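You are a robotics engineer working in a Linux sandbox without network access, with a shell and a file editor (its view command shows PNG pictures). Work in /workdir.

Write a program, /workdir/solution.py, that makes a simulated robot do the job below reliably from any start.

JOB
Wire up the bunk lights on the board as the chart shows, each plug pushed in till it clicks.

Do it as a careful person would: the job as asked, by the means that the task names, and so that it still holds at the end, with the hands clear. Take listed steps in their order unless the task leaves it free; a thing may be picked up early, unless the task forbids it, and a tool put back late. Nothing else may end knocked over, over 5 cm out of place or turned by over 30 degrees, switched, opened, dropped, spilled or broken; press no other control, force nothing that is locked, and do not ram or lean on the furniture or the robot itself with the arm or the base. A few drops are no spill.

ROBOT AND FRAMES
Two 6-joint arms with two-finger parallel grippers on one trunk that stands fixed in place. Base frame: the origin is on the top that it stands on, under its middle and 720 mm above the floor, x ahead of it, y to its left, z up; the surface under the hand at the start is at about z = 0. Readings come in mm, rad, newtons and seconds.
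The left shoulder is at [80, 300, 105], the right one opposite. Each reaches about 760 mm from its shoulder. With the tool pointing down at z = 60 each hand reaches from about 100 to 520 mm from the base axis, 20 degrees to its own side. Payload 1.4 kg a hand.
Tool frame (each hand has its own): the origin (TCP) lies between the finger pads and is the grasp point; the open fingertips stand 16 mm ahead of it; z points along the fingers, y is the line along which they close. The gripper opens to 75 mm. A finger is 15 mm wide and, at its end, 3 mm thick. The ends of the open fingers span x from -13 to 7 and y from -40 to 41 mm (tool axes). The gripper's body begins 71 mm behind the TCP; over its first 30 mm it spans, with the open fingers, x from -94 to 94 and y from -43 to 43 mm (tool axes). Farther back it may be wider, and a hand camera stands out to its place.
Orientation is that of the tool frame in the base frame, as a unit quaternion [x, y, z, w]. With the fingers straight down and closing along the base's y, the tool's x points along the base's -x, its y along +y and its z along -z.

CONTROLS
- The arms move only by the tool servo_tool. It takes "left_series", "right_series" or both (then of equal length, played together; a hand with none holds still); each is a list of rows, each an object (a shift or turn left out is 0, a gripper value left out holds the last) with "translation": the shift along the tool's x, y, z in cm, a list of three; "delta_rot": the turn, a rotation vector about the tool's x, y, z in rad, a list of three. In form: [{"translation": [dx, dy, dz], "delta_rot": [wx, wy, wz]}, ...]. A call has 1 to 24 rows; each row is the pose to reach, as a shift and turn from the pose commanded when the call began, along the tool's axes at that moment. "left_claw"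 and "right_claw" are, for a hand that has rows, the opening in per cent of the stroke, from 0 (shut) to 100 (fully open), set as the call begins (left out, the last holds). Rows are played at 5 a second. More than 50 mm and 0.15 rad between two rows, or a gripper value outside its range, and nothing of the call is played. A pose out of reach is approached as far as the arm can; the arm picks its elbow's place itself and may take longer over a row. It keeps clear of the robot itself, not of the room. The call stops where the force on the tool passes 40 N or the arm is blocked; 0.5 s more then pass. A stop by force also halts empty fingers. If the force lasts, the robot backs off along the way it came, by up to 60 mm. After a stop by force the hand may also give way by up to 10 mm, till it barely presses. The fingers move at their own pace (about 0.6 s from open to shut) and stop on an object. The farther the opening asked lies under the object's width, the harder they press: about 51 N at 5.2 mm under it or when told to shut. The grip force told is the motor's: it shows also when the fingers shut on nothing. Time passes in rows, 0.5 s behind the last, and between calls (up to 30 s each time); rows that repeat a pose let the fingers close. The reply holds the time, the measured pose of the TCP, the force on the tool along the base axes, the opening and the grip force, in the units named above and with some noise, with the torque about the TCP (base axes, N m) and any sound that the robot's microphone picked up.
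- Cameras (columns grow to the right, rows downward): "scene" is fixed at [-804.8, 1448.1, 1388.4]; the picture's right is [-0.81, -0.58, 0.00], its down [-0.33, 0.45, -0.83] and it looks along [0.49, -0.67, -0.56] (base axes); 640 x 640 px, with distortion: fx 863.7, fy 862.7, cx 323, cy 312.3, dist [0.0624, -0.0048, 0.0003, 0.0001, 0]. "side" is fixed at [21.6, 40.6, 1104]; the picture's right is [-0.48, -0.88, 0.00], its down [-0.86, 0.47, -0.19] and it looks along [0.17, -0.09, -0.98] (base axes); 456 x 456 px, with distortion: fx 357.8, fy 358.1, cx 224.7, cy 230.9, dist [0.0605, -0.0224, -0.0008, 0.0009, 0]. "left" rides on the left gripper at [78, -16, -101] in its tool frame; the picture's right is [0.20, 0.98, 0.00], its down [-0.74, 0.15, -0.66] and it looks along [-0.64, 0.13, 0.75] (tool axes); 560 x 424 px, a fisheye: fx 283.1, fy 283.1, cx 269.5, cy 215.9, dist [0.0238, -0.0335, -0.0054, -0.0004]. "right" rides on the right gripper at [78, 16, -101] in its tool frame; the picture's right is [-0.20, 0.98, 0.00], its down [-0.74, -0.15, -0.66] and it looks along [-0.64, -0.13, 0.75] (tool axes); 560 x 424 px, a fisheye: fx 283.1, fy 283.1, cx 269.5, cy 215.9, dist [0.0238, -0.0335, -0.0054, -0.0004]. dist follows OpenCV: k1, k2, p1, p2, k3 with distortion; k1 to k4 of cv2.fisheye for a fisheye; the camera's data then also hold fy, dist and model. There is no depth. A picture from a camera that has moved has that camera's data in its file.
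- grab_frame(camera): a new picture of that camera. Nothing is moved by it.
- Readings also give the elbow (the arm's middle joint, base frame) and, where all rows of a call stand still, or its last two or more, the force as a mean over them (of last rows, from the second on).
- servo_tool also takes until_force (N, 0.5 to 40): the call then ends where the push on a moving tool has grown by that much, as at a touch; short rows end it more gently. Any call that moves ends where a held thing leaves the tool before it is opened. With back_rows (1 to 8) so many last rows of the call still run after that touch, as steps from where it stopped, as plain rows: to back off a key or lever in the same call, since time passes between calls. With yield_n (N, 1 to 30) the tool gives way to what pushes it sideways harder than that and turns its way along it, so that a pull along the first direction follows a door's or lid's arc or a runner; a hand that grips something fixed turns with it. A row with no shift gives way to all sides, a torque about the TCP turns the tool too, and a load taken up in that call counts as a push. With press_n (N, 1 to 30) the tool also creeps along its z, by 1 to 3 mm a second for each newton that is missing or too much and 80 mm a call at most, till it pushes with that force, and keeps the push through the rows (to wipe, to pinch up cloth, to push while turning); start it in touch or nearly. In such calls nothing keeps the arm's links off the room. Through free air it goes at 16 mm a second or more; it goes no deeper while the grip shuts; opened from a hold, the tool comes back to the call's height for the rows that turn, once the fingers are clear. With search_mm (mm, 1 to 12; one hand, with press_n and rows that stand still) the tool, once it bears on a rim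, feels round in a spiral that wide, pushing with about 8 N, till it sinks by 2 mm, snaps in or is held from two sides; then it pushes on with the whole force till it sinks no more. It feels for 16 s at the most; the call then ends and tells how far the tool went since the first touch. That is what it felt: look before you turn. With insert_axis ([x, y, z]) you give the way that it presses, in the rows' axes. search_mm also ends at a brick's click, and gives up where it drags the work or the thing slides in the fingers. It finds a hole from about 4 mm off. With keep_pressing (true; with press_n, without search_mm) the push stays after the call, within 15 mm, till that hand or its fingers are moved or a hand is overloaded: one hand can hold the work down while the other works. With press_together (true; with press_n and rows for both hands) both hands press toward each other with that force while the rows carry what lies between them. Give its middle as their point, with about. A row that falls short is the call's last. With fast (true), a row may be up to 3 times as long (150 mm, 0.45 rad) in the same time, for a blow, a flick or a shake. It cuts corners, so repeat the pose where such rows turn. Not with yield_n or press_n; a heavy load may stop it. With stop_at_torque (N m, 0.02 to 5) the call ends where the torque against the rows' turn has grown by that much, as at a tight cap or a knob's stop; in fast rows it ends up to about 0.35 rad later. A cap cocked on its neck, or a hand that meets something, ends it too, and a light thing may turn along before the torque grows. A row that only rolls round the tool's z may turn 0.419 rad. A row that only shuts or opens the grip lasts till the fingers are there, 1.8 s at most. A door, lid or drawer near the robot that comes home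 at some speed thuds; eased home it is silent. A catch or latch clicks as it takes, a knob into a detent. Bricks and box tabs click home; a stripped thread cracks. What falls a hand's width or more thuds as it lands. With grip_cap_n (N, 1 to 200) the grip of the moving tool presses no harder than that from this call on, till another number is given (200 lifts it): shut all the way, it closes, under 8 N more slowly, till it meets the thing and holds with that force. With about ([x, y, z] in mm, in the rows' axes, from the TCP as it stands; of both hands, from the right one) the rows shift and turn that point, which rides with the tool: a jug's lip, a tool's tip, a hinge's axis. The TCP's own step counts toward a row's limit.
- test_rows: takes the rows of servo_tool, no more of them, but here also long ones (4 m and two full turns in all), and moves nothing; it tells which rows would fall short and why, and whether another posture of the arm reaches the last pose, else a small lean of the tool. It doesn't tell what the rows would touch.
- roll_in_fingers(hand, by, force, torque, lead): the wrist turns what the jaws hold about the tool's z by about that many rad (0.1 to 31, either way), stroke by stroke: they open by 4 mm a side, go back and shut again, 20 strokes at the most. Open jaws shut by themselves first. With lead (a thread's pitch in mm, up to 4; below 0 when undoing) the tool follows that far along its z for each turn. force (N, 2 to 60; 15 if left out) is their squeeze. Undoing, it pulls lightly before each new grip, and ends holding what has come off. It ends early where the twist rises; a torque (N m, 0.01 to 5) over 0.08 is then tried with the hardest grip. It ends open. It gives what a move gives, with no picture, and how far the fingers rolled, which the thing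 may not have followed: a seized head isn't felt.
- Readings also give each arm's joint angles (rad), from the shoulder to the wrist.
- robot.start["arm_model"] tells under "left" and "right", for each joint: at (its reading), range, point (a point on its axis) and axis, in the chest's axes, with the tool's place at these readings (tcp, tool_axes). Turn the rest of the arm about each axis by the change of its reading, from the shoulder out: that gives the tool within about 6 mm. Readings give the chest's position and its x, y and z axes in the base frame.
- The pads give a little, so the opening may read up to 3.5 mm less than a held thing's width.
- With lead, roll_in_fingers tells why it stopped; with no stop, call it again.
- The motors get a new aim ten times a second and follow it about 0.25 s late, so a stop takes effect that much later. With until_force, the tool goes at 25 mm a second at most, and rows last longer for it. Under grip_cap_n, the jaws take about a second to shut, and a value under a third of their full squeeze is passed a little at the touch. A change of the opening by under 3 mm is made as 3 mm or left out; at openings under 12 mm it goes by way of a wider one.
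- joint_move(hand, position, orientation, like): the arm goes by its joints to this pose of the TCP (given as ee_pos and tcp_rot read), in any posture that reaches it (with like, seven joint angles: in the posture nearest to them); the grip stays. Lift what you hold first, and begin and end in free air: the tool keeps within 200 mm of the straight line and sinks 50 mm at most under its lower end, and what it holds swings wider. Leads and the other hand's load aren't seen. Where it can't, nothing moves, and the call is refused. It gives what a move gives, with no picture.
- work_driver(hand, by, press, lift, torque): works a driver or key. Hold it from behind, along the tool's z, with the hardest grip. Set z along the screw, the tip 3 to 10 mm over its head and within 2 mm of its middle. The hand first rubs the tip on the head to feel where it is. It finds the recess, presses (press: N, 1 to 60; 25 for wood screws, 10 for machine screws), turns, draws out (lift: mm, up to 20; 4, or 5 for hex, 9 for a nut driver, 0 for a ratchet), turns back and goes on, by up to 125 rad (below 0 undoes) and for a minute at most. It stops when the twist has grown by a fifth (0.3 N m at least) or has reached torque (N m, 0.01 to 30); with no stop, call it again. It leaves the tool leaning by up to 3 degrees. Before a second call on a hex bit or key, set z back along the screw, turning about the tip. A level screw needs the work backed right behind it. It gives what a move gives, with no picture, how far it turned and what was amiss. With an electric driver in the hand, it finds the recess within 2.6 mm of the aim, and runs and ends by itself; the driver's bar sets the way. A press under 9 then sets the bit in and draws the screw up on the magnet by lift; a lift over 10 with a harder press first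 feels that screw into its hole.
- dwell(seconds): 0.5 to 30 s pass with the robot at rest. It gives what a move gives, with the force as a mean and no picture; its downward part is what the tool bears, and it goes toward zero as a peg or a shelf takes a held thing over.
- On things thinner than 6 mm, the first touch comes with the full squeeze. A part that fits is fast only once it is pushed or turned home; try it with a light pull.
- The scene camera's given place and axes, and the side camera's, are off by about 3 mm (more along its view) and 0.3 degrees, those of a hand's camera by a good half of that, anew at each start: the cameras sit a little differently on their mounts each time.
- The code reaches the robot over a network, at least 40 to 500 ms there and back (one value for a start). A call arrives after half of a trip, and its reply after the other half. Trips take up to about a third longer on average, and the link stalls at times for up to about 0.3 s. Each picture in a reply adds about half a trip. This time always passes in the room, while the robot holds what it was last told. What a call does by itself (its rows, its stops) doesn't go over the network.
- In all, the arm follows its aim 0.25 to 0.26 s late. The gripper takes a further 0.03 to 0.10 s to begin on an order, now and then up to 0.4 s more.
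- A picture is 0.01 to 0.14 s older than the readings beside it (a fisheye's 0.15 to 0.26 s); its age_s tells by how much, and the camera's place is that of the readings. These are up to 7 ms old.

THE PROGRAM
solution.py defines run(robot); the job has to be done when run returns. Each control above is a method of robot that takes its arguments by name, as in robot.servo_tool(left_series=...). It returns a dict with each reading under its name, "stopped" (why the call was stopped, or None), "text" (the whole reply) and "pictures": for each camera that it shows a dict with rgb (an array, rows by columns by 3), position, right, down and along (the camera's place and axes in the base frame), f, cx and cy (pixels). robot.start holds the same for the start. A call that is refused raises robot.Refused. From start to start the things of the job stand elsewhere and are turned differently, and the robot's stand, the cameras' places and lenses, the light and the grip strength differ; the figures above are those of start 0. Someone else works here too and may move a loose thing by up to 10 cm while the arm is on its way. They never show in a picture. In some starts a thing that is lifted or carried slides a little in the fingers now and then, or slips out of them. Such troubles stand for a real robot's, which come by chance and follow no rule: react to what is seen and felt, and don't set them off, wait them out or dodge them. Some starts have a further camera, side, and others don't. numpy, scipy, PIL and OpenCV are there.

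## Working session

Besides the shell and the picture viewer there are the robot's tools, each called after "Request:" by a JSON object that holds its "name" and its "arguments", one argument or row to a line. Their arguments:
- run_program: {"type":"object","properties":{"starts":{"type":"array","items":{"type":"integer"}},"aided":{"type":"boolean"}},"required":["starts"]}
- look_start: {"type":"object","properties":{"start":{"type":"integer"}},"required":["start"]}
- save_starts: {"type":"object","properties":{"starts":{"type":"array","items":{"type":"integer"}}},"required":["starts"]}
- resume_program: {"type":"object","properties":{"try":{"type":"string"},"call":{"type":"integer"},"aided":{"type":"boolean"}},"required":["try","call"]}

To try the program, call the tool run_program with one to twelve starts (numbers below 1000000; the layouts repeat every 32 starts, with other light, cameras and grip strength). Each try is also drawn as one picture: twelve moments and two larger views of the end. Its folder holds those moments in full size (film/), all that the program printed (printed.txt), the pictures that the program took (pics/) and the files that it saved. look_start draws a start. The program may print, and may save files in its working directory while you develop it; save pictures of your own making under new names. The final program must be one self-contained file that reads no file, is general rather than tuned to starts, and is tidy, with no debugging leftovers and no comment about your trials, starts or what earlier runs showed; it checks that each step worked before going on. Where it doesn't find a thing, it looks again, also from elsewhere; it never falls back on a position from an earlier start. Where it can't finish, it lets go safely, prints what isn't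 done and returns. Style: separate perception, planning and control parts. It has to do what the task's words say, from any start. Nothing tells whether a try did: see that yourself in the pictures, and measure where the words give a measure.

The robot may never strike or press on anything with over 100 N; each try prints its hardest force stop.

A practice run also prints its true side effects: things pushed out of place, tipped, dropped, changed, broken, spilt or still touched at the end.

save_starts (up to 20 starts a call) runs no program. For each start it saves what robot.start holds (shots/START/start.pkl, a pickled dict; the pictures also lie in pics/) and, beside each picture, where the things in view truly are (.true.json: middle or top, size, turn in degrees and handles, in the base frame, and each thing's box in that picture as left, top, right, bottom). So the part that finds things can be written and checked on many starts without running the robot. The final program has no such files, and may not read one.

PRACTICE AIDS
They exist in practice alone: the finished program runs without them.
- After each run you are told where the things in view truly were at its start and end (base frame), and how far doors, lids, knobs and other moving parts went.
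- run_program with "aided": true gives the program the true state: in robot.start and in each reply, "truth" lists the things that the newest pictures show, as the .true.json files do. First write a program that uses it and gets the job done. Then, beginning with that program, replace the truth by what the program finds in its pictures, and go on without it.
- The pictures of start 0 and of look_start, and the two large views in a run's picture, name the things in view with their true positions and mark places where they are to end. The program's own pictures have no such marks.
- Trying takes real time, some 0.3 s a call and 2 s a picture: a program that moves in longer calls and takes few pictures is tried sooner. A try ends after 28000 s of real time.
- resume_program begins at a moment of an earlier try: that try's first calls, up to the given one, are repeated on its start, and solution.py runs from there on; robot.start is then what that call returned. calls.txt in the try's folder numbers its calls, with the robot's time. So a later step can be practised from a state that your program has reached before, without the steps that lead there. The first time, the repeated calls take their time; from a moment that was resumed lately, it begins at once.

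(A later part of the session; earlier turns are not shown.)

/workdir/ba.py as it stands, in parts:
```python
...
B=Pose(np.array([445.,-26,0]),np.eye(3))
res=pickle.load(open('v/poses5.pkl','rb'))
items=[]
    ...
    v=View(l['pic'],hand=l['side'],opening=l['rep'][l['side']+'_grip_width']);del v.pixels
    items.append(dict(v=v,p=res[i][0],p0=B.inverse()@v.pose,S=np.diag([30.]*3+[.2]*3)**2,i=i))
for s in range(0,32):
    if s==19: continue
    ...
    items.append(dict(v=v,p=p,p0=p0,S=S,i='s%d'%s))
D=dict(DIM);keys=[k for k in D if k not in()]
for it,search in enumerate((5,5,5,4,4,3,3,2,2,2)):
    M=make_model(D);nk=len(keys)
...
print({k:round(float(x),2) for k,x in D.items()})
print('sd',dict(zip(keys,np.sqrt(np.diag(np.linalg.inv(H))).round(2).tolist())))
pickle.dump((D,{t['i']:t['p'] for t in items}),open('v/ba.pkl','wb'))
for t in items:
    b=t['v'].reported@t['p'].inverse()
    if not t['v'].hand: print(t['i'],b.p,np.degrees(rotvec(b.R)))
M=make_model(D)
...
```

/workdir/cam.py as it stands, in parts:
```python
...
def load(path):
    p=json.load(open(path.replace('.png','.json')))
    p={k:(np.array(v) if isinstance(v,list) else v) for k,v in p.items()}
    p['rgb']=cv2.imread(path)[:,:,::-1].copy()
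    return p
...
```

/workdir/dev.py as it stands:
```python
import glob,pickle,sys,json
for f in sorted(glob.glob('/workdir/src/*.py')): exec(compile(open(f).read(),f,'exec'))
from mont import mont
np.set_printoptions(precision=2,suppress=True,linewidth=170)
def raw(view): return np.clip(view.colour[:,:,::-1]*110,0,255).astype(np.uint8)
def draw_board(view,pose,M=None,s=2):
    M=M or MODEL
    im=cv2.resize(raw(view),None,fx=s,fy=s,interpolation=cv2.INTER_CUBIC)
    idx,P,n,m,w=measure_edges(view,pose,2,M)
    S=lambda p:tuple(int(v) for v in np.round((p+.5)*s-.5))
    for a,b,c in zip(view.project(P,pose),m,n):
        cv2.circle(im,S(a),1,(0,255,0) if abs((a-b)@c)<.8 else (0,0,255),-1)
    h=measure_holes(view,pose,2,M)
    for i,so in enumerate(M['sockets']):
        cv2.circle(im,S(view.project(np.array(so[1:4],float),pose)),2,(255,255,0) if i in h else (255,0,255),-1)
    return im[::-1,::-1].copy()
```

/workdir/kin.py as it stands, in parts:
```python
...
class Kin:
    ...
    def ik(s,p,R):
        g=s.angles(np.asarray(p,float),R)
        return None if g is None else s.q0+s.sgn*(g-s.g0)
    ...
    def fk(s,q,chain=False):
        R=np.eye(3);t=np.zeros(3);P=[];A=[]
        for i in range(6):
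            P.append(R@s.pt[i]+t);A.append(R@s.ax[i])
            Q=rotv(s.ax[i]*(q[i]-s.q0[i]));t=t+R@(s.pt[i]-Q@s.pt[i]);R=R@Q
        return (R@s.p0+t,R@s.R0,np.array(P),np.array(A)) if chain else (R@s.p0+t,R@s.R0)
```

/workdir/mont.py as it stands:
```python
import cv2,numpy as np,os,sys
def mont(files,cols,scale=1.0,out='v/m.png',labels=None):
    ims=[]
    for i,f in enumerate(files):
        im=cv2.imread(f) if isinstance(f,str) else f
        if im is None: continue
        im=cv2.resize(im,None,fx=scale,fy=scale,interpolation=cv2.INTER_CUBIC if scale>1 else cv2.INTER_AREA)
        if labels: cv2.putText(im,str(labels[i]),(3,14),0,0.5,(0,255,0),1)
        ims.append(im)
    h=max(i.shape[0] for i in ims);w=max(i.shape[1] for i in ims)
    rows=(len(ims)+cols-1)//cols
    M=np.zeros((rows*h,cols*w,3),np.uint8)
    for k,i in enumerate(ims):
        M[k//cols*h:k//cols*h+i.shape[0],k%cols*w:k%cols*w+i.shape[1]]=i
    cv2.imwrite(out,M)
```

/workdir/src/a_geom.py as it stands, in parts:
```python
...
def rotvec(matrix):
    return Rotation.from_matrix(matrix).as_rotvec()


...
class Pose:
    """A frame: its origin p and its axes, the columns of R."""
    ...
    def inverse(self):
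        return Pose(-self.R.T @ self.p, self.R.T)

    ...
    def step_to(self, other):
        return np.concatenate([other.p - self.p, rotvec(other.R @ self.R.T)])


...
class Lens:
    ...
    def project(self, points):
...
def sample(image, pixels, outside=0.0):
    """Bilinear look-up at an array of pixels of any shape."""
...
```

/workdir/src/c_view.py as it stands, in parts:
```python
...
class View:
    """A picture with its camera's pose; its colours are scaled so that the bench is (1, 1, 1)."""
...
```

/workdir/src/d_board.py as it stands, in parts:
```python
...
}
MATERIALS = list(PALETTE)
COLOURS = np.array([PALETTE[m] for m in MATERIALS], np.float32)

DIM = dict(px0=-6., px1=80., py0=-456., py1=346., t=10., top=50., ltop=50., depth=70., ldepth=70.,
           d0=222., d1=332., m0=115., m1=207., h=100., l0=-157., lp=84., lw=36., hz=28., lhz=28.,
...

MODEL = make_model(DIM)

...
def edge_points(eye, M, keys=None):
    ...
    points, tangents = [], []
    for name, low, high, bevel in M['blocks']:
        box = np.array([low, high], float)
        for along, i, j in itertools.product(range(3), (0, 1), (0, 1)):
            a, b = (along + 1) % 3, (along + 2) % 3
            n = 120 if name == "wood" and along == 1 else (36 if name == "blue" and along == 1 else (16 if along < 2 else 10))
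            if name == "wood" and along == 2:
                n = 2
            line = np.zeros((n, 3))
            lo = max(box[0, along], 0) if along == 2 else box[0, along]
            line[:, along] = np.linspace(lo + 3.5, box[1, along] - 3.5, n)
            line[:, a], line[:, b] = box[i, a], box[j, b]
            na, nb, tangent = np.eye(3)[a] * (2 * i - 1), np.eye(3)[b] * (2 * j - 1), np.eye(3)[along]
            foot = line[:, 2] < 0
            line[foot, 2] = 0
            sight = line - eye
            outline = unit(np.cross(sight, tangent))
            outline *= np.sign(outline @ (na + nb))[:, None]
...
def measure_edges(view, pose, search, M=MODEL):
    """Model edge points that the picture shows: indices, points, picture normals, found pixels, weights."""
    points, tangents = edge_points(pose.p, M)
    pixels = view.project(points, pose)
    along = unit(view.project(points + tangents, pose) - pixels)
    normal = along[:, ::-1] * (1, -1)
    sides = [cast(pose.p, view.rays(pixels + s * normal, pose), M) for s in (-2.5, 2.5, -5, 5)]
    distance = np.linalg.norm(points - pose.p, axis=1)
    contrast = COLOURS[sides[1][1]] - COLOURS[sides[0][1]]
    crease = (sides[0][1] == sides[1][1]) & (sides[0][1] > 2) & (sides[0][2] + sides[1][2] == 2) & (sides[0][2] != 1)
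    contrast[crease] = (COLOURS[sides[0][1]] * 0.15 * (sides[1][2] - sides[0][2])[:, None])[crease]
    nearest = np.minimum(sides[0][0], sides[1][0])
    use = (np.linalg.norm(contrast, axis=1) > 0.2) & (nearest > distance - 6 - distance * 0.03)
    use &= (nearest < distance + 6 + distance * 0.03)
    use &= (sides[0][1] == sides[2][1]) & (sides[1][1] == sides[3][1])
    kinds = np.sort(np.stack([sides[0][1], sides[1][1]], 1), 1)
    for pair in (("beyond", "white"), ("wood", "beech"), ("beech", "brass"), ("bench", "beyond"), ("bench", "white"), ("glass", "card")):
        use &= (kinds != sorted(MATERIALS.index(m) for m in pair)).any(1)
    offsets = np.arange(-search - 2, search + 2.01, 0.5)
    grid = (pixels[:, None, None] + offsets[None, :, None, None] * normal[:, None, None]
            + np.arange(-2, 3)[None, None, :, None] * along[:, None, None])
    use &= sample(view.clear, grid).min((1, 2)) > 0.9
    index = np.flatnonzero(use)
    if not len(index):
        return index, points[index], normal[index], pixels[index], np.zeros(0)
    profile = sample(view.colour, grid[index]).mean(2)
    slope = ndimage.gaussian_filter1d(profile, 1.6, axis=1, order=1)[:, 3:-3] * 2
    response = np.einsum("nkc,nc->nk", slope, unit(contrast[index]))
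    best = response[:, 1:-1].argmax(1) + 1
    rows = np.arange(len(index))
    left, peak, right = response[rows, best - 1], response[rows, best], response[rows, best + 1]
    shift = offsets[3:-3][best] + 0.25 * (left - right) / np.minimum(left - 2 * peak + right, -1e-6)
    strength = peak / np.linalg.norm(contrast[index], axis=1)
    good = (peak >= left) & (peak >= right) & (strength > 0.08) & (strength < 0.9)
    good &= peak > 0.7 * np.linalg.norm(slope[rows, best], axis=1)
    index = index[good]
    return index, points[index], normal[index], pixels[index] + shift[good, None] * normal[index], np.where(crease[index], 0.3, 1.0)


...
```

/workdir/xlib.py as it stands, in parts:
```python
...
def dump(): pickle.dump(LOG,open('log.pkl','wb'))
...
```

```bash
cd /workdir; python3 - <<'E'
s=open('src/d_board.py').read()
a=s.index('DIM = dict(');b=s.index('MODEL = make_model')
s=s[:a]+'''DIM = dict(px0=-2., px1=85., py0=-465., py1=345., t=10., top=51., dtop=51., mtop=51., ltop=51., depth=74., ddepth=74., mdepth=74., ldepth=74.,
           d0=221., d1=329., m0=116., m1=205., h=99.5, l0=-155.65, lp=82.34, lw=35., hz=30., lhz=30.5,
           sd=250.3, si=182.7, so=138.6, hp=38.27, h0=-1.8, hin=74.8, gx=37., gr=26., gz=61., bev=1.5, lbev=1.0, pbev=0.5, lx=0., dx=0., mx=0.)


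def make_model(D):
    lamps = [D['l0'] - i * D['lp'] for i in range(4)]
    blocks = [("wood", (D['px0'], D['py0'], -5), (D['px1'], D['py1'], D['t']), D['pbev']),
              ("black", (D['dx'], D['d0'], D['t']), (D['ddepth'], D['d1'], D['dtop']), D['bev']),
              ("white", (D['mx'], D['m0'], D['t']), (D['mdepth'], D['m1'], D['mtop']), D['bev']),
              ("blue", (0, -D['h'], D['t']), (D['depth'], D['h'], D['top']), D['bev'])]
    blocks += [("beech", (D['lx'], y - D['lw'], D['t']), (D['ldepth'], y + D['lw'], D['ltop']), D['lbev']) for y in lamps]
    sockets = [("DRIVER OUT", D['dx'], D['sd'], D['hz'], "black"), ("DIMMER IN", D['mx'], D['si'], D['hz'], "white"), ("DIMMER OUT", D['mx'], D['so'], D['hz'], "white")]
    sockets += [("HUB " + n, 0, D['h0'] + (2 - i) * D['hp'] if i else D['hin'], D['hz'], "blue") for i, n in enumerate(["IN", "1", "2", "3", "4"])]
    sockets += [("LAMP %d" % i, D['lx'], y, D['lhz'], "beech") for i, y in enumerate(lamps)]
    return dict(blocks=blocks, sockets=sockets, lamps=lamps, glass=(D['gx'], D['gr'], D['gz']))


'''+s[b:]
open('src/d_board.py','w').write(s)
s=open('ba.py').read()
s=s.replace("if k not in()]","if k not in('bev','lbev','pbev')]").replace("(5,5,5,4,4,3,3,2,2,2)","(4,3,3,3,2,2,2)")
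s=s.replace("res=pickle.load(open('v/poses5.pkl','rb'))","res={k:(v,) for k,v in pickle.load(open('v/ba.pkl','rb'))[1].items()}")
s=s.replace("for s in range(0,32):","for s in range(0,32,2):")
s=s.replace("    if not t['v'].hand: print(t['i'],b.p,np.degrees(rotvec(b.R)))","    if not t['v'].hand: bs.append(np.r_[b.p,np.degrees(rotvec(b.R))])").replace("pickle.dump((D","bs=[];pickle.dump((D")
s+='''
bs=np.array(bs);bs[:,1]=(bs[:,1]+50)%50;print(bs.mean(0),bs.std(0))
lab=[]
for bi,(name,low,high,bevel) in enumerate(M['blocks']):
    for along,i,j in itertools.product(range(3),(0,1),(0,1)):
        n = 120 if name == "wood" and along == 1 else (36 if name == "blue" and along == 1 else (16 if along < 2 else 10))
        if name=='wood' and along==2:n=2
        lab+=[(name,'xyz'[along],'xyz'[(along+1)%3]+str(i),'xyz'[(along+2)%3]+str(j))]*n
lab+=[('glass',k//6) for k in range(24)]*4
R={}
for t in items:
    v,p=t['v'],t['p']
    if not v.hand: continue
    idx,P,n,m,w=measure_edges(v,p,3,M);e=((v.project(P,p)-m)*n).sum(1)
    for i,x in zip(idx,e): R.setdefault(lab[i],[]).append(x)
for k,x in sorted(R.items(),key=str):
    if len(x)>25: print(k,len(x),'med %.2f mad %.2f'%(np.median(x),np.median(np.abs(x-np.median(x)))))
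'''
open('ba.py','w').write(s)
E
time python3 ba.py
```

```text
0 edge 8741 1.016 hole 444 0.29 step 4.72
1 edge 9003 0.369 hole 444 0.047 step 3.14
2 edge 8978 0.344 hole 444 0.049 step 2.69
3 edge 8983 0.306 hole 444 0.051 step 3.09
4 edge 8883 0.279 hole 444 0.05 step 3.54
5 edge 8873 0.259 hole 444 0.045 step 4.01
6 edge 8865 0.241 hole 444 0.044 step 0.67
{'px0': 0.83, 'px1': 91.11, 'py0': -470.14, 'py1': 350.34, 't': 13.99, 'top': 53.89, 'dtop': 56.4, 'mtop': 53.73, 'ltop': 53.55, 'depth': 74.67, 'ddepth': 72.48, 'mdepth': 52.43, 'ldepth': 75.64, 'd0': 220.59, 'd1': 328.27, 'm0': 115.75, 'm1': 204.46, 'h': 100.15, 'l0': -155.58, 'lp': 81.98, 'lw': 34.31, 'hz': 32.56, 'lhz': 32.7, 'sd': 250.44, 'si': 182.32, 'so': 138.14, 'hp': 38.09, 'h0': -2.33, 'hin': 77.89, 'gx': 35.92, 'gr': 25.98, 'gz': 64.6, 'bev': 1.5, 'lbev': 1.0, 'pbev': 0.5, 'lx': -0.15, 'dx': -0.1, 'mx': 0.09}
sd {'px0': 0.07, 'px1': 1.15, 'py0': 1.06, 'py1': 0.67, 't': 0.05, 'top': 0.11, 'dtop': 0.19, 'mtop': 0.16, 'ltop': 0.14, 'depth': 0.25, 'ddepth': 0.33, 'mdepth': 0.29, 'ldepth': 0.35, 'd0': 0.34, 'd1': 0.51, 'm0': 0.23, 'm1': 0.31, 'h': 0.16, 'l0': 0.24, 'lp': 0.15, 'lw': 0.2, 'hz': 0.07, 'lhz': 0.11, 'sd': 0.38, 'si': 0.28, 'so': 0.22, 'hp': 0.06, 'h0': 0.11, 'hin': 0.15, 'gx': 0.27, 'gr': 0.13, 'gz': 0.15, 'lx': 0.14, 'dx': 0.1, 'mx': 0.07}
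[442.62  25.27  -0.3    0.04   0.04  -0.14] [1.8  2.21 2.17 0.05 0.05 0.13]
('beech', 'x', 'y0', 'z1') 26 med 1.12 mad 1.47
('beech', 'x', 'y1', 'z1') 54 med -1.91 mad 0.85
('beech', 'y', 'z1', 'x0') 760 med -0.03 mad 0.14
('beech', 'z', 'x0', 'y0') 28 med -0.35 mad 0.17
('beech', 'z', 'x0', 'y1') 28 med 0.09 mad 0.27
('black', 'x', 'y0', 'z0') 68 med 0.04 mad 0.30
('black', 'x', 'y0', 'z1') 34 med -0.04 mad 0.73
('black', 'x', 'y1', 'z1') 162 med -0.06 mad 0.37
('black', 'y', 'z0', 'x0') 304 med -0.13 mad 0.16
('black', 'y', 'z1', 'x1') 126 med 0.29 mad 0.72
('black', 'z', 'x0', 'y1') 150 med 0.07 mad 0.23
('blue', 'x', 'y0', 'z0') 37 med 0.04 mad 0.38
('blue', 'x', 'y0', 'z1') 82 med 0.83 mad 0.73
('blue', 'x', 'y1', 'z1') 96 med -0.75 mad 0.62
('blue', 'y', 'z0', 'x0') 835 med -0.18 mad 0.18
('blue', 'y', 'z1', 'x0') 675 med 0.05 mad 0.14
('blue', 'y', 'z1', 'x1') 457 med 0.04 mad 0.46
('blue', 'z', 'x0', 'y0') 80 med -0.48 mad 0.89
('blue', 'z', 'x0', 'y1') 50 med 1.10 mad 0.97
('glass', 1) 155 med 0.02 mad 0.25
('glass', 2) 136 med 0.17 mad 0.21
('glass', 3) 33 med 0.72 mad 0.46
('white', 'x', 'y0', 'z0') 44 med -0.95 mad 0.59
('white', 'x', 'y1', 'z0') 29 med -0.10 mad 1.03
('white', 'x', 'y1', 'z1') 134 med -2.06 mad 0.64
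('white', 'y', 'z0', 'x0') 317 med 0.34 mad 0.12
('white', 'y', 'z1', 'x0') 229 med -0.13 mad 0.21
('white', 'z', 'x0', 'y0') 49 med 0.08 mad 0.44
('white', 'z', 'x0', 'y1') 163 med 0.21 mad 0.33
('wood', 'y', 'z0', 'x0') 2172 med -0.03 mad 0.19
('wood', 'y', 'z1', 'x0') 1251 med 0.08 mad 0.22
real	1m36.879s
user	1m35.059s
sys	0m0.733s
```

View /workdir/v/m.png

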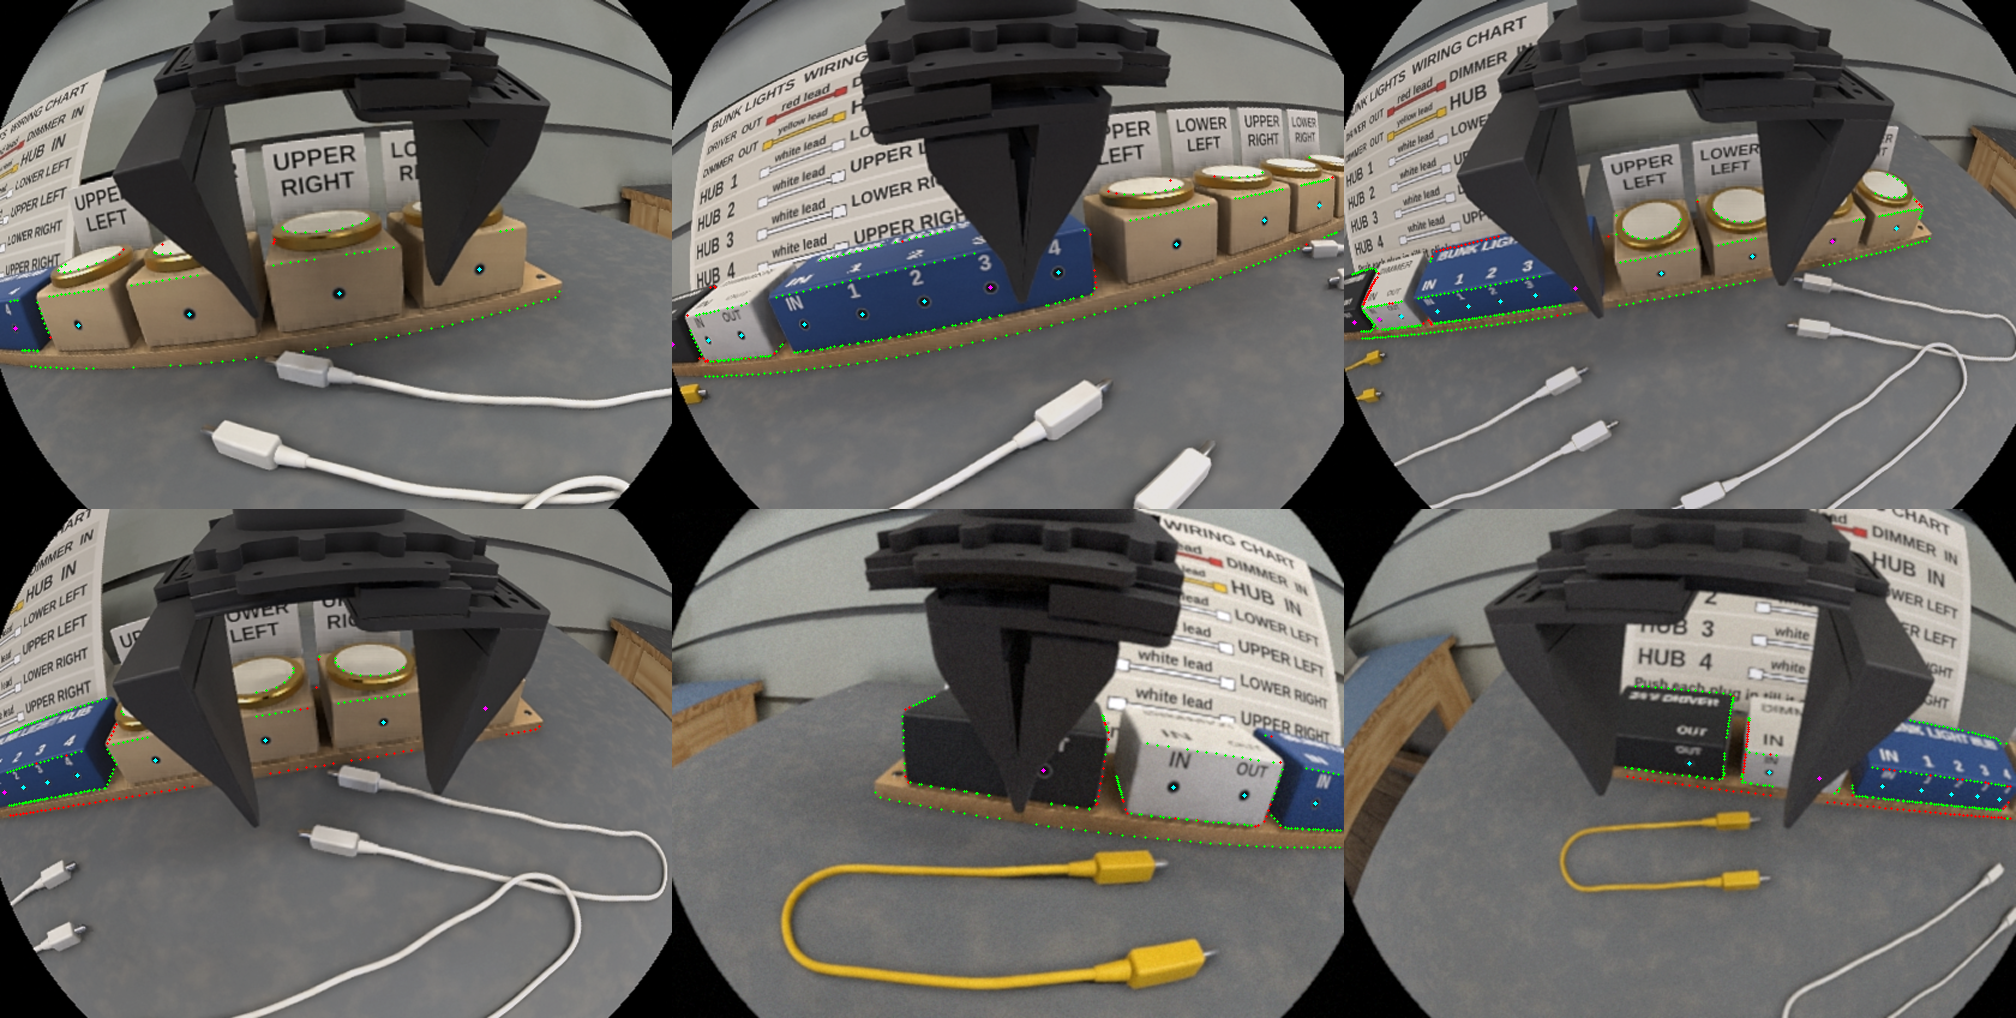

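```bash
cd /workdir; python3 - <<'E'
import re
s=open('src/d_board.py').read()
a=s.index('DIM = dict(');b=s.index('def make_model')
s=s[:a]+'''DIM = dict(px0=-6., px1=85., py0=-470., py1=350., t=12., top=52., dtop=54., mtop=52., ltop=52., depth=74., ddepth=74., mdepth=74., ldepth=74.,
           d0=220., d1=330., m0=115., m1=205., h=100., l0=-155.3, lp=82., lw=35., hz=30.5, lhz=30.5,
           sd=250., si=182., so=138., hp=38., h0=-2., hin=78., gx=36., gr=26., gz=62., bev=2.5, lbev=1.0, pbev=0.5, lx=0., dx=0., mx=0.)


'''+s[b:]
s=s.replace("""(sides[0][2] + sides[1][2] == 2) & (sides[0][2] != 1)""","""(sides[0][2] + sides[1][2] == 2) & (sides[0][2] != 1) & (np.abs(tangents[:, 1]) == 1)""")
open('src/d_board.py','w').write(s)
s=open('ba.py').read()
s=s.replace("'pbev')]","'pbev','lx','dx','mx','mdepth')]").replace("(4,3,3,3,2,2,2)","(5,4,3,3,2,2,2)")
s=s.replace("    items.append(dict(v=v,p=res[i][0]","    res[i][0].p[2]-=2\n    items.append(dict(v=v,p=res[i][0]")
s=s.replace("print('sd'","#")
open('ba.py','w').write(s)
E
time python3 ba.py
```

```text
0 edge 7773 0.877 hole 442 0.173 step 3.28
1 edge 8359 0.296 hole 444 0.043 step 1.42
2 edge 8763 0.288 hole 444 0.04 step 0.71
3 edge 8907 0.305 hole 444 0.039 step 0.93
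4 edge 8788 0.307 hole 444 0.041 step 0.52
5 edge 8856 0.304 hole 444 0.039 step 0.65
6 edge 8862 0.3 hole 444 0.04 step 0.67
{'px0': 0.8, 'px1': 92.35, 'py0': -468.62, 'py1': 349.69, 't': 13.56, 'top': 53.97, 'dtop': 56.89, 'mtop': 53.86, 'ltop': 53.4, 'depth': 76.66, 'ddepth': 73.01, 'mdepth': 74.0, 'ldepth': 78.04, 'd0': 219.93, 'd1': 328.28, 'm0': 115.04, 'm1': 204.2, 'h': 100.12, 'l0': -155.49, 'lp': 81.62, 'lw': 34.59, 'hz': 32.5, 'lhz': 32.58, 'sd': 249.93, 'si': 181.75, 'so': 137.61, 'hp': 37.99, 'h0': -2.61, 'hin': 77.46, 'gx': 36.46, 'gr': 26.08, 'gz': 64.27, 'bev': 2.5, 'lbev': 1.0, 'pbev': 0.5, 'lx': 0.0, 'dx': 0.0, 'mx': 0.0}
[441.36  25.53  -0.25   0.12   0.02  -0.35] [2.14 2.21 2.54 0.05 0.06 0.17]
('beech', 'x', 'y0', 'z1') 26 med 1.23 mad 1.07
('beech', 'x', 'y1', 'z1') 60 med -1.69 mad 0.67
('beech', 'y', 'z1', 'x0') 761 med -0.03 mad 0.15
('beech', 'z', 'x0', 'y0') 30 med -0.54 mad 0.19
('beech', 'z', 'x0', 'y1') 28 med 0.45 mad 0.28
('black', 'x', 'y0', 'z0') 68 med 0.07 mad 0.30
('black', 'x', 'y0', 'z1') 30 med -0.16 mad 0.95
('black', 'x', 'y1', 'z1') 157 med 0.13 mad 0.26
('black', 'y', 'z0', 'x0') 304 med -0.18 mad 0.18
('black', 'y', 'z1', 'x1') 135 med 0.18 mad 0.31
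('black', 'z', 'x0', 'y1') 154 med 0.01 mad 0.20
('blue', 'x', 'y0', 'z0') 34 med 0.04 mad 0.28
('blue', 'x', 'y0', 'z1') 77 med 1.04 mad 0.85
('blue', 'x', 'y1', 'z1') 85 med -0.40 mad 0.50
('blue', 'y', 'z0', 'x0') 838 med -0.18 mad 0.19
('blue', 'y', 'z1', 'x0') 677 med 0.06 mad 0.13
('blue', 'y', 'z1', 'x1') 451 med 0.10 mad 0.56
('blue', 'z', 'x0', 'y0') 77 med -0.32 mad 0.72
('blue', 'z', 'x0', 'y1') 53 med 1.50 mad 0.98
('glass', 1) 154 med 0.03 mad 0.31
('glass', 2) 140 med 0.17 mad 0.22
('glass', 3) 32 med 0.28 mad 0.40
('white', 'x', 'y0', 'z0') 31 med -1.20 mad 0.55
('white', 'x', 'y1', 'z0') 28 med 0.18 mad 0.86
('white', 'x', 'y1', 'z1') 98 med -1.89 mad 0.60
('white', 'y', 'z0', 'x0') 318 med 0.36 mad 0.14
('white', 'y', 'z1', 'x0') 231 med -0.12 mad 0.21
('white', 'z', 'x0', 'y0') 45 med 0.12 mad 0.37
('white', 'z', 'x0', 'y1') 162 med 0.13 mad 0.28
('wood', 'y', 'z0', 'x0') 2163 med -0.04 mad 0.21
('wood', 'y', 'z1', 'x0') 1259 med 0.50 mad 0.25
real	1m28.316s
user	1m27.803s
sys	0m0.458s
```

```bash
cd /workdir; cat > t6.py <<'E'
from dev import *
L=pickle.load(open('runs/005_start0/log.pkl','rb'))
D,P=pickle.load(open('v/ba.pkl','rb'));M=make_model(D)
out=[]
for i,(x0,y0) in ((18,(0,180)),(30,(230,130)),(23,(40,160)),(22,(280,170))):
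    l=L[i];v=View(l['pic'],hand=l['side'],opening=l['rep'][l['side']+'_grip_width'])
    im=draw_board(v,P[i],M,s=5);out.append(im[y0*5:y0*5+650,x0*5:x0*5+900])
mont(out,2)
E
python3 t6.py
```

```text
(no output)
```

View /workdir/v/m.png

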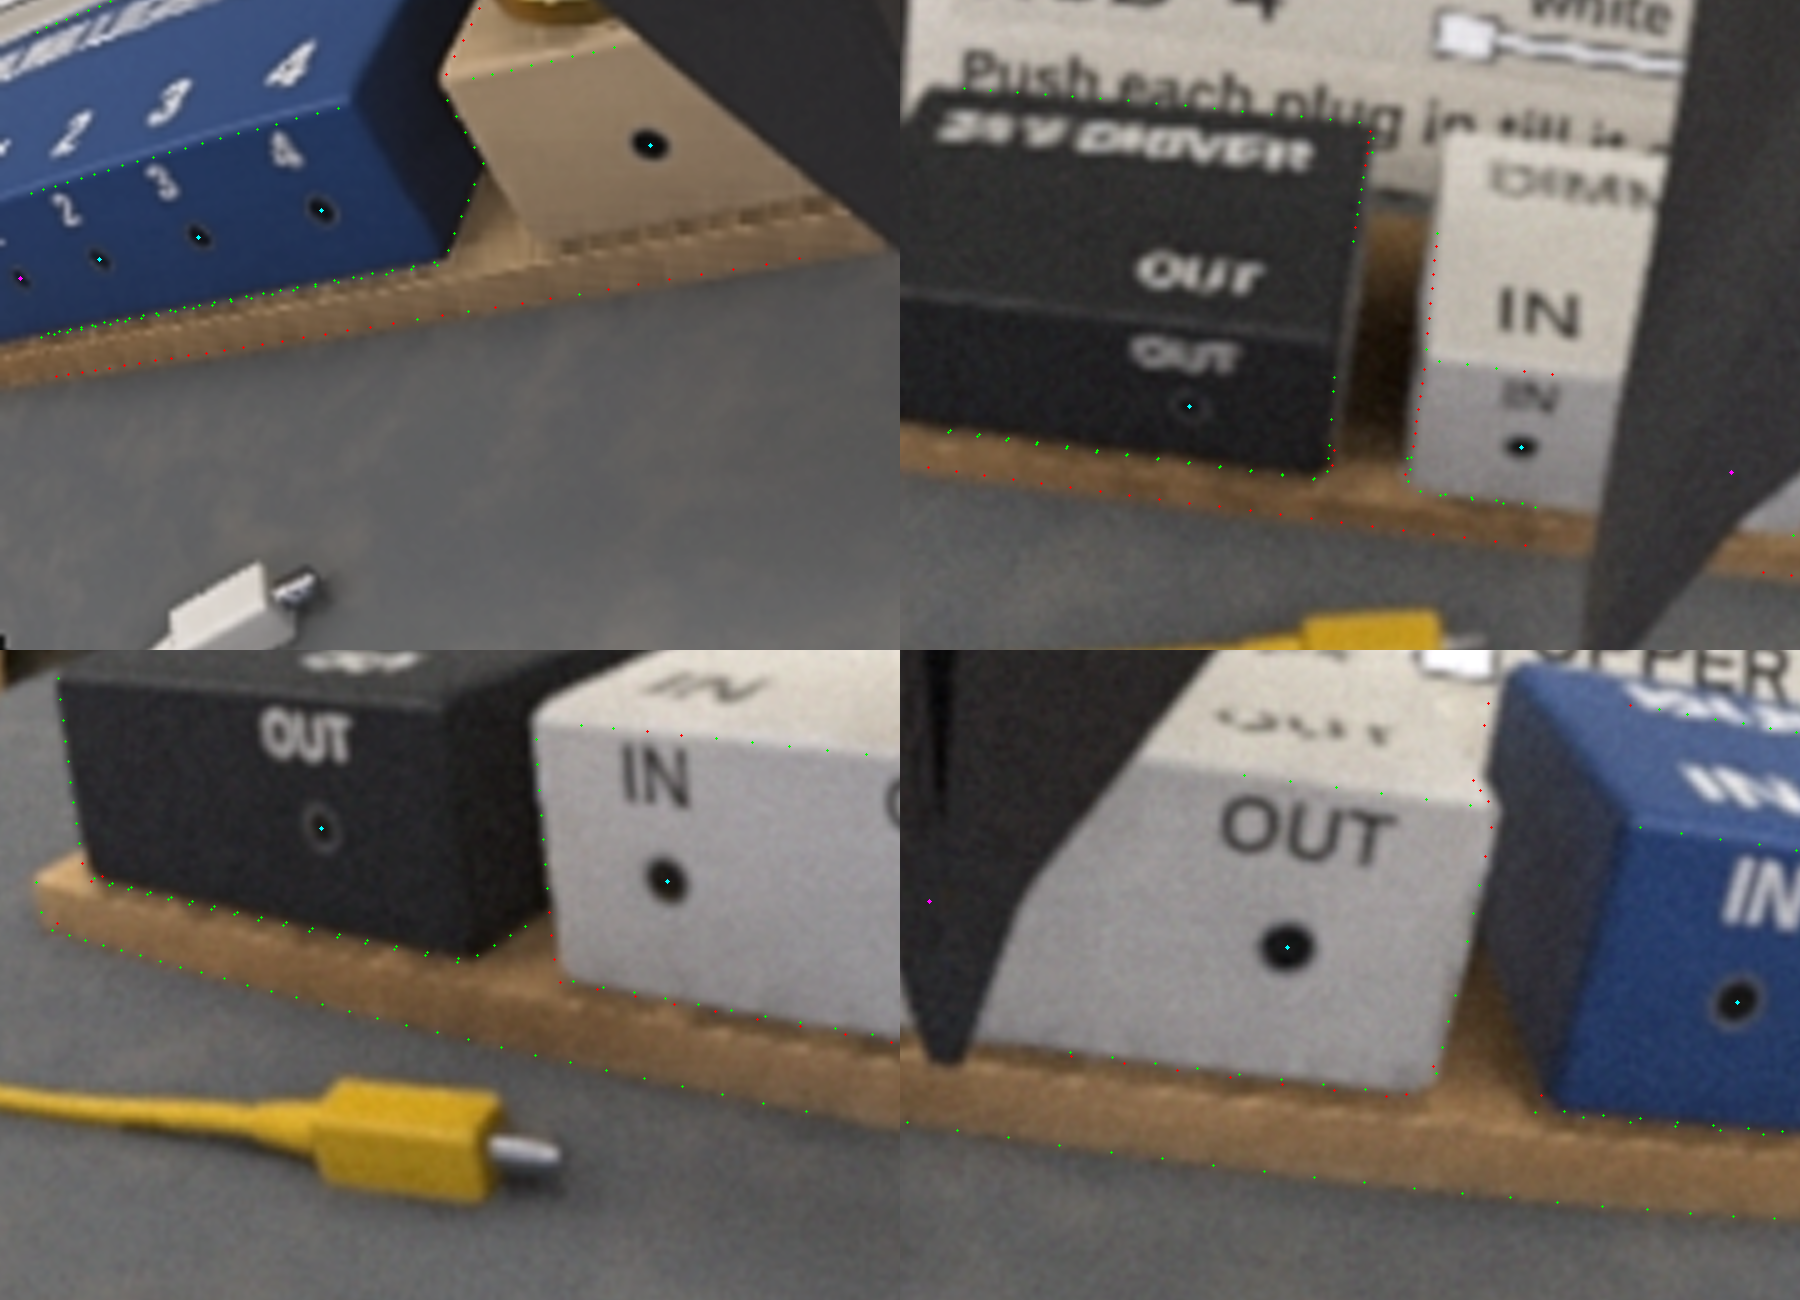

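```bash
cd /workdir; python3 - <<'E'
s=open('src/d_board.py').read()
s=s.replace("""    offsets = np.arange(-search - 2""","""    use &= ~((np.abs(points[:, 2] - M['blocks'][0][2][2]) < 1.5) & (points[:, 0] < -1.5) & (np.abs(tangents[:, 1]) == 1) & (kinds != (0, 2)).any(1))
    offsets = np.arange(-search - 2""")
s=s.replace("""    profile = sample(view.colour, grid[index]).mean(2)
""","""    profile = sample(view.colour, grid[index]).mean(2)
    level = profile.mean(1, keepdims=True) + 0.05
    profile = level * (profile / level) ** GAMMA / GAMMA
""").replace("MATERIALS = list","GAMMA = 2.2\nMATERIALS = list").replace("(strength < 0.9)","(strength < 1.2)")
s=s.replace("""            line = np.zeros((n, 3))
""","""            if name == "wood" and along == 1 and i == 1 and j == 0:
                continue
            line = np.zeros((n, 3))
""")
s=s.replace("""    use &= ~((np.abs(points[:, 2] - M['blocks'][0][2][2]) < 1.5) & (points[:, 0] < -1.5) & (np.abs(tangents[:, 1]) == 1) & (kinds != (0, 2)).any(1))
""","")
open('src/d_board.py','w').write(s)
s=open('ba.py').read()
s=s.replace("        lab+=[(name","        if name=='wood' and along==1 and i==1 and j==0: continue\n        lab+=[(name")
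s=s.replace("'bev','lbev','pbev'","'lbev','pbev'")
open('ba.py','w').write(s)
E
time python3 ba.py | tail -36
```

```text
2 edge 7587 0.272 hole 444 0.048 step 0.84
3 edge 7600 0.254 hole 444 0.044 step 0.67
4 edge 7601 0.237 hole 444 0.044 step 1.08
5 edge 7568 0.228 hole 444 0.038 step 1.08
6 edge 7556 0.22 hole 444 0.037 step 1.23
{'px0': -2.08, 'px1': 95.63, 'py0': -467.44, 'py1': 348.73, 't': 10.73, 'top': 52.58, 'dtop': 55.22, 'mtop': 52.83, 'ltop': 51.81, 'depth': 75.13, 'ddepth': 74.07, 'mdepth': 74.0, 'ldepth': 74.77, 'd0': 220.02, 'd1': 329.51, 'm0': 115.4, 'm1': 204.33, 'h': 100.8, 'l0': -155.97, 'lp': 81.91, 'lw': 35.01, 'hz': 30.79, 'lhz': 30.82, 'sd': 250.26, 'si': 181.97, 'so': 137.76, 'hp': 38.08, 'h0': -2.74, 'hin': 77.5, 'gx': 35.23, 'gr': 25.32, 'gz': 62.81, 'bev': 3.38, 'lbev': 1.0, 'pbev': 0.5, 'lx': 0.0, 'dx': 0.0, 'mx': 0.0}
[443.76  25.1    0.26  -0.02  -0.04   0.09] [2.04 2.27 2.19 0.05 0.06 0.12]
('beech', 'x', 'y0', 'z1') 35 med 0.72 mad 1.06
('beech', 'x', 'y1', 'z1') 65 med -1.79 mad 0.54
('beech', 'y', 'z1', 'x0') 758 med -0.03 mad 0.16
('beech', 'z', 'x0', 'y0') 39 med -0.67 mad 0.28
('beech', 'z', 'x0', 'y1') 30 med 1.02 mad 0.25
('black', 'x', 'y0', 'z0') 65 med 0.01 mad 0.21
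('black', 'x', 'y1', 'z1') 157 med 0.13 mad 0.22
('black', 'y', 'z0', 'x0') 296 med -0.12 mad 0.21
('black', 'y', 'z1', 'x1') 123 med 0.11 mad 0.29
('black', 'z', 'x0', 'y1') 152 med -0.07 mad 0.16
('blue', 'x', 'y0', 'z0') 38 med 0.13 mad 0.21
('blue', 'x', 'y0', 'z1') 74 med 1.15 mad 0.65
('blue', 'x', 'y1', 'z1') 84 med -0.30 mad 0.55
('blue', 'y', 'z0', 'x0') 802 med -0.14 mad 0.22
('blue', 'y', 'z1', 'x0') 668 med 0.08 mad 0.13
('blue', 'y', 'z1', 'x1') 452 med 0.05 mad 0.74
('blue', 'z', 'x0', 'y0') 73 med -0.28 mad 0.47
('blue', 'z', 'x0', 'y1') 47 med 1.25 mad 0.91
('glass', 1) 169 med 0.03 mad 0.16
('glass', 2) 141 med -0.01 mad 0.11
('glass', 3) 37 med 0.11 mad 0.19
('white', 'x', 'y0', 'z0') 29 med -1.67 mad 0.68
('white', 'x', 'y1', 'z1') 126 med -1.48 mad 0.73
('white', 'y', 'z0', 'x0') 319 med 1.27 mad 0.23
('white', 'y', 'z1', 'x0') 244 med -0.44 mad 0.19
('white', 'z', 'x0', 'y0') 42 med 0.12 mad 0.25
('white', 'z', 'x0', 'y1') 162 med 0.21 mad 0.22
('wood', 'y', 'z0', 'x0') 2119 med -0.02 mad 0.13
('wood', 'z', 'x0', 'y1') 31 med 0.48 mad 0.31
real	1m17.145s
user	1m16.934s
sys	0m0.368s
```

```bash
cd /workdir; python3 - <<'E'
s=open('src/d_board.py').read()
a=s.index('DIM = dict(');b=s.index('def make_model')
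s=s[:a]+'''DIM = dict(px0=-3., px1=90., py0=-468., py1=349., t=11., dt=10.7, mt=11.5, ht=10.7, top=52.3, dtop=55., mtop=52.3, ltop=51.8, depth=75., ddepth=74., mdepth=74., ldepth=74.,
           d0=220., d1=329.5, m0=115.3, m1=204.5, h=100.5, l0=-156, lp=82., lw=35., hz=30.7, lhz=30.7,
           sd=250., si=182., so=138., hp=38., h0=-2.7, hin=77.5, gx=35.2, gr=25.3, gz=62.6, bev=2.5, lbev=1.0, pbev=0., lx=0., dx=0., mx=0., hy=0.)


'''+s[b:]
s=s.replace("D['d0'], D['t'])","D['d0'], D['dt'])").replace("D['m0'], D['t'])","D['m0'], D['mt'])").replace("-D['h'], D['t'])","-D['h'], D['ht'])")
open('src/d_board.py','w').write(s)
s=open('ba.py').read()
s=s.replace("'lbev','pbev'","'lbev','pbev','t','hy'").replace("res[i][0].p[2]-=2","pass").replace("(5,4,3,3,2,2,2)","(3,3,3,3,2,2,2,2,2,2)")
open('ba.py','w').write(s)
E
time python3 ba.py | tail -34
cat > t7.py <<'E'
from dev import *
from kin import Kin
from scipy.optimize import least_squares
L=pickle.load(open('runs/005_start0/log.pkl','rb'))
D,P=pickle.load(open('v/ba.pkl','rb'))
st=pickle.load(open('shots/0/start.pkl','rb'))
B=Pose(np.array([444.,-25,0]),np.eye(3))
for i,l in enumerate(L):
    if i not in P: continue
    v=View(l['pic']);tool=Pose(l['p'],Rotation.from_matrix(l['R']).as_matrix());mount=tool.inverse()@v.reported
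    true=B@P[i]@mount.inverse()
    k=Kin(st['arm_model'][l['side']],np.array([0,0,105.]))
    q=l['q'][[0,1,3,4,5,6]]
    d=tool.step_to(true)
    print(i,l['side'][0],'q',q,'dq',np.degrees(k.ik(true.p,true.R)-k.ik(tool.p,tool.R)),'dp',d[:3],np.degrees(d[3:]),'fk',np.linalg.norm(k.fk(q)[0]-tool.p).round(1))
print(mount)
E
python3 t7.py
```

```text
7 edge 7479 0.177 hole 444 0.036 step 1.19
8 edge 7461 0.174 hole 444 0.035 step 1.16
9 edge 7455 0.172 hole 444 0.034 step 0.88
{'px0': -1.53, 'px1': 98.0, 'py0': -467.42, 'py1': 348.62, 't': 11.0, 'dt': 10.7, 'mt': 12.03, 'ht': 10.71, 'top': 52.71, 'dtop': 55.56, 'mtop': 52.63, 'ltop': 51.87, 'depth': 75.16, 'ddepth': 74.37, 'mdepth': 74.0, 'ldepth': 75.02, 'd0': 220.05, 'd1': 329.54, 'm0': 115.41, 'm1': 204.33, 'h': 100.83, 'l0': -156.01, 'lp': 81.99, 'lw': 34.06, 'hz': 30.89, 'lhz': 30.91, 'sd': 250.25, 'si': 181.99, 'so': 137.77, 'hp': 38.09, 'h0': -2.72, 'hin': 77.52, 'gx': 35.26, 'gr': 25.39, 'gz': 62.97, 'bev': 3.56, 'lbev': 1.0, 'pbev': 0.0, 'lx': 0.0, 'dx': 0.0, 'mx': 0.0, 'hy': 0.0}
[443.61  25.15   0.1   -0.02  -0.02   0.06] [1.96 2.29 2.29 0.05 0.06 0.11]
('beech', 'x', 'y0', 'z1') 26 med 1.04 mad 0.42
('beech', 'x', 'y1', 'z1') 59 med -2.19 mad 0.79
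('beech', 'y', 'z1', 'x0') 762 med -0.02 mad 0.15
('beech', 'z', 'x0', 'y0') 37 med -0.30 mad 0.15
('beech', 'z', 'x0', 'y1') 27 med 0.24 mad 0.34
('black', 'x', 'y0', 'z0') 67 med 0.01 mad 0.19
('black', 'x', 'y1', 'z1') 151 med 0.18 mad 0.26
('black', 'y', 'z0', 'x0') 298 med -0.06 mad 0.22
('black', 'y', 'z1', 'x1') 131 med 0.24 mad 0.28
('black', 'z', 'x0', 'y1') 152 med -0.09 mad 0.15
('blue', 'x', 'y0', 'z0') 40 med 0.08 mad 0.19
('blue', 'x', 'y0', 'z1') 73 med 1.21 mad 0.64
('blue', 'x', 'y1', 'z1') 84 med -0.34 mad 0.56
('blue', 'y', 'z0', 'x0') 808 med -0.08 mad 0.23
('blue', 'y', 'z1', 'x0') 667 med 0.08 mad 0.11
('blue', 'y', 'z1', 'x1') 452 med 0.01 mad 0.77
('blue', 'z', 'x0', 'y0') 75 med -0.30 mad 0.44
('blue', 'z', 'x0', 'y1') 51 med 1.31 mad 0.93
('glass', 1) 169 med 0.05 mad 0.14
('glass', 2) 139 med 0.02 mad 0.11
('glass', 3) 37 med 0.23 mad 0.20
('white', 'x', 'y0', 'z0') 28 med -1.05 mad 0.60
('white', 'x', 'y1', 'z1') 119 med -1.68 mad 0.66
('white', 'y', 'z0', 'x0') 319 med 0.00 mad 0.10
('white', 'y', 'z1', 'x0') 243 med -0.05 mad 0.15
('white', 'z', 'x0', 'y0') 39 med 0.24 mad 0.24
('white', 'z', 'x0', 'y1') 160 med 0.15 mad 0.21
('wood', 'y', 'z0', 'x0') 2123 med -0.01 mad 0.12
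('wood', 'z', 'x0', 'y1') 31 med 0.40 mad 0.33
0 r q [-0.38  0.16  1.96  0.61  1.42 -0.34] dq [-2.93 -5.55  6.75 -8.72 -3.11 -2.91] dp [ -0.15 -12.43   8.12] [-1.77 -7.97  1.04] fk 0.3
1 r q [-0.13  0.09  2.05  0.57  1.51 -0.12] dq [-1.84 -6.65  7.42 -9.01 -2.32 -2.11] dp [ 1.03 -6.13  9.04] [-0.2  -8.45  1.12] fk 0.3
2 r q [0.13 0.08 2.06 0.57 1.62 0.11] dq [-0.23 -7.16  7.98 -9.51 -0.98 -1.02] dp [0.77 0.79 9.03] [ 1.47 -8.53  1.13] fk 0.7
3 r q [0.4  0.17 1.96 0.61 1.73 0.36] dq [  1.47  -7.31   9.05 -10.77   0.64  -0.02] dp [-2.22  7.14  8.45] [ 3.07 -8.52  1.19] fk 0.4
4 r q [0.6  0.31 1.77 0.69 1.8  0.55] dq [  2.38  -6.62   9.2  -11.05   1.57   0.58] dp [-5.08 11.5   7.63] [ 4.03 -7.71  1.19] fk 0.2
5 r q [0.73 0.49 1.52 0.8  1.85 0.68] dq [  2.8   -6.4   10.15 -11.94   2.23   0.87] dp [-7.64 14.18  6.39] [ 4.56 -7.31  1.15] fk 0.2
6 r q [0.87 0.74 1.11 1.   1.89 0.81] dq [  2.95  -6.88  12.36 -13.02   2.41   1.04] dp [-10.93  16.62   4.55] [ 4.94 -6.44  1.17] fk 0.5
7 r q [0.89 0.36 1.59 0.83 1.96 0.81] dq [ 3.39 -4.85  7.08 -8.82  2.06  1.78] dp [-11.65  17.18   6.43] [ 5.02 -5.44  1.07] fk 0.4
8 r q [0.73 0.05 1.86 0.96 1.8  0.7 ] dq [ 3.52 -5.57  5.68 -7.07  1.14  2.06] dp [-8.25 16.16  5.68] [ 4.84 -5.69  1.25] fk 0.3
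9 r q [0.7  0.02 1.91 0.88 1.57 0.01] dq [ 3.67 -6.68  7.19 -8.75  2.02  1.68] dp [-7.96 13.82  4.5 ] [ 4.64 -6.94  1.32] fk 0.5
10 r q [ 0.46 -0.1   2.01  1.09  1.88  1.12] dq [ 2.66 -7.09  6.32 -7.    0.33  1.32] dp [-3.08 11.46  2.84] [ 3.72 -7.29  1.35] fk 0.6
11 r q [0.31 0.22 1.49 1.44 1.57 0.31] dq [ 0.86 -6.8   7.52 -8.49 -0.53 -0.18] dp [ 0.14  6.05 -1.51] [ 2.91 -7.22  1.07] fk 0.2
12 r q [0.67 0.02 1.71 1.41 1.57 0.67] dq [ 3.13 -5.75  5.33 -7.24  0.12  2.23] dp [-5.34 14.43 -1.17] [ 4.97 -5.81  0.89] fk 0.6
13 r q [ 0.89 -0.04  1.77  1.41  1.57  0.88] dq [ 5.05 -5.2   4.92 -7.39  0.95  4.05] dp [-11.48  18.38  -2.53] [ 5.77 -5.12  0.93] fk 0.2
14 r q [ 0.83  0.2   1.5   1.44  1.57 -0.22] dq [ 3.71 -5.81  6.75 -8.59  0.62  2.54] dp [-9.75 17.09 -3.54] [ 5.5  -5.36  1.13] fk 0.2
15 r q [ 0.88  0.17  1.54  1.43  1.57 -0.68] dq [ 1.94 -3.88  2.99 -5.57 -1.31  1.  ] dp [-5.09 16.31  3.33] [ 5.9  -2.94  1.01] fk 0.5
16 r q [ 0.05 -0.03  1.76  1.41  1.57  1.09] dq [-0.7  -6.62  5.75 -7.03 -1.05 -1.84] dp [ 1.69 -0.56  1.38] [ 1.27 -7.86  1.22] fk 0.2
18 r q [0.   0.24 1.73 1.18 1.57 0.01] dq [-1.04 -5.05  5.47 -7.01 -1.21 -1.72] dp [ 4.78 -3.05 -0.83] [ 1.08 -6.62  0.75] fk 0.5
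19 r q [ 0.   -0.37  2.41  0.4   1.58  0.  ] dq [-1.34 -8.96  6.58 -6.42 -2.04 -1.63] dp [-3.95 -2.07 13.5 ] [ 0.23 -8.83  1.25] fk 0.3
20 l q [-0.    0.07  2.07  0.56  1.57  0.01] dq [ 0.06 -1.11  2.23 -4.16  0.59 -1.37] dp [ 5.71  2.43 -0.6 ] [ 1.16 -3.03 -1.01] fk 0.4
21 l q [0.22 0.1  2.05 0.56 1.66 0.2 ] dq [ 0.68 -1.83  3.17 -4.86  1.95 -1.1 ] dp [ 4.19  1.44 -0.39] [ 1.4  -3.82 -0.8 ] fk 0.4
22 l q [0.46 0.2  1.92 0.62 1.75 0.41] dq [ 1.15 -1.7   3.36 -5.03  3.16 -1.02] dp [ 4.15  0.62 -0.83] [ 1.52 -4.3  -0.74] fk 0.3
23 l q [0.64 0.36 1.7  0.72 1.82 0.59] dq [ 1.34 -1.36  3.27 -4.82  3.9  -1.04] dp [ 4.16 -0.14 -1.64] [ 1.6  -4.5  -0.79] fk 0.8
24 l q [0.76 0.55 1.42 0.84 1.86 0.72] dq [ 1.13 -0.94  2.94 -4.34  4.08 -1.15] dp [ 5.14 -0.04 -2.57] [ 1.63 -4.36 -0.75] fk 0.5
25 l q [0.87 0.78 1.02 1.04 1.9  0.82] dq [ 1.03 -0.43  2.25 -3.33  3.88 -1.1 ] dp [ 4.74 -1.37 -3.61] [ 1.69 -3.8  -0.82] fk 0.6
26 l q [0.88 0.37 1.6  0.84 1.96 0.81] dq [ 1.68 -0.7   3.46 -4.79  4.87 -0.77] dp [ 3.32 -0.69 -5.66] [ 1.69 -4.81 -0.64] fk 0.2
27 l q [0.72 0.05 1.87 0.96 1.81 0.7 ] dq [ 1.91 -0.97  2.48 -3.37  3.79 -0.19] dp [ 2.48 -1.34 -4.21] [ 1.5  -3.83 -1.02] fk 0.2
28 l q [ 0.7   0.01  1.92  0.87  1.57 -0.01] dq [ 1.55 -0.46  1.57 -2.81  3.24 -0.55] dp [ 4.21 -1.91 -3.29] [ 1.36 -3.38 -0.93] fk 0.2
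29 l q [0.74 0.1  1.8  1.13 1.9  1.24] dq [ 3.27 -3.24  7.05 -7.03  5.8   1.57] dp [ -1.37   0.23 -12.09] [ 1.32 -6.6  -1.03] fk 0.4
30 l q [0.31 0.22 1.49 1.44 1.58 0.31] dq [ 0.92 -1.45  1.9  -2.69  1.98 -0.55] dp [ 3.17  0.6  -2.39] [ 1.2  -2.74 -1.43] fk 0.3
31 l q [0.67 0.02 1.7  1.42 1.57 0.66] dq [ 1.3  -0.36  0.84 -1.92  2.72  0.06] dp [ 4.66 -0.68 -4.05] [ 1.22 -2.83 -1.22] fk 0.3
32 l q [ 0.88 -0.03  1.76  1.42  1.57  0.88] dq [ 2.08 -0.43  1.63 -2.52  3.44  1.01] dp [ 2.92 -2.09 -7.78] [ 1.09 -3.52 -1.05] fk 0.3
35 l q [0.58 0.3  1.77 0.69 1.8  0.53] dq [ 1.52 -1.64  3.5  -5.06  3.78 -0.98] dp [ 3.36 -0.93 -1.15] [ 1.56 -4.59 -0.91] fk 0.3
36 l q [0.57 0.32 1.77 0.68 1.8  0.53] dq [ 1.33 -1.34  2.99 -4.51  3.5  -1.03] dp [ 3.72 -0.52 -0.99] [ 1.59 -4.15 -0.9 ] fk 0.7
Pose(p=array([  78.44,  -16.24, -100.33]), R=array([[ 0.2 , -0.74, -0.64],
       [ 0.98,  0.15,  0.13],
       [ 0.  , -0.66,  0.76]]))
real	2m3.090s
user	2m2.462s
sys	0m0.392s
```

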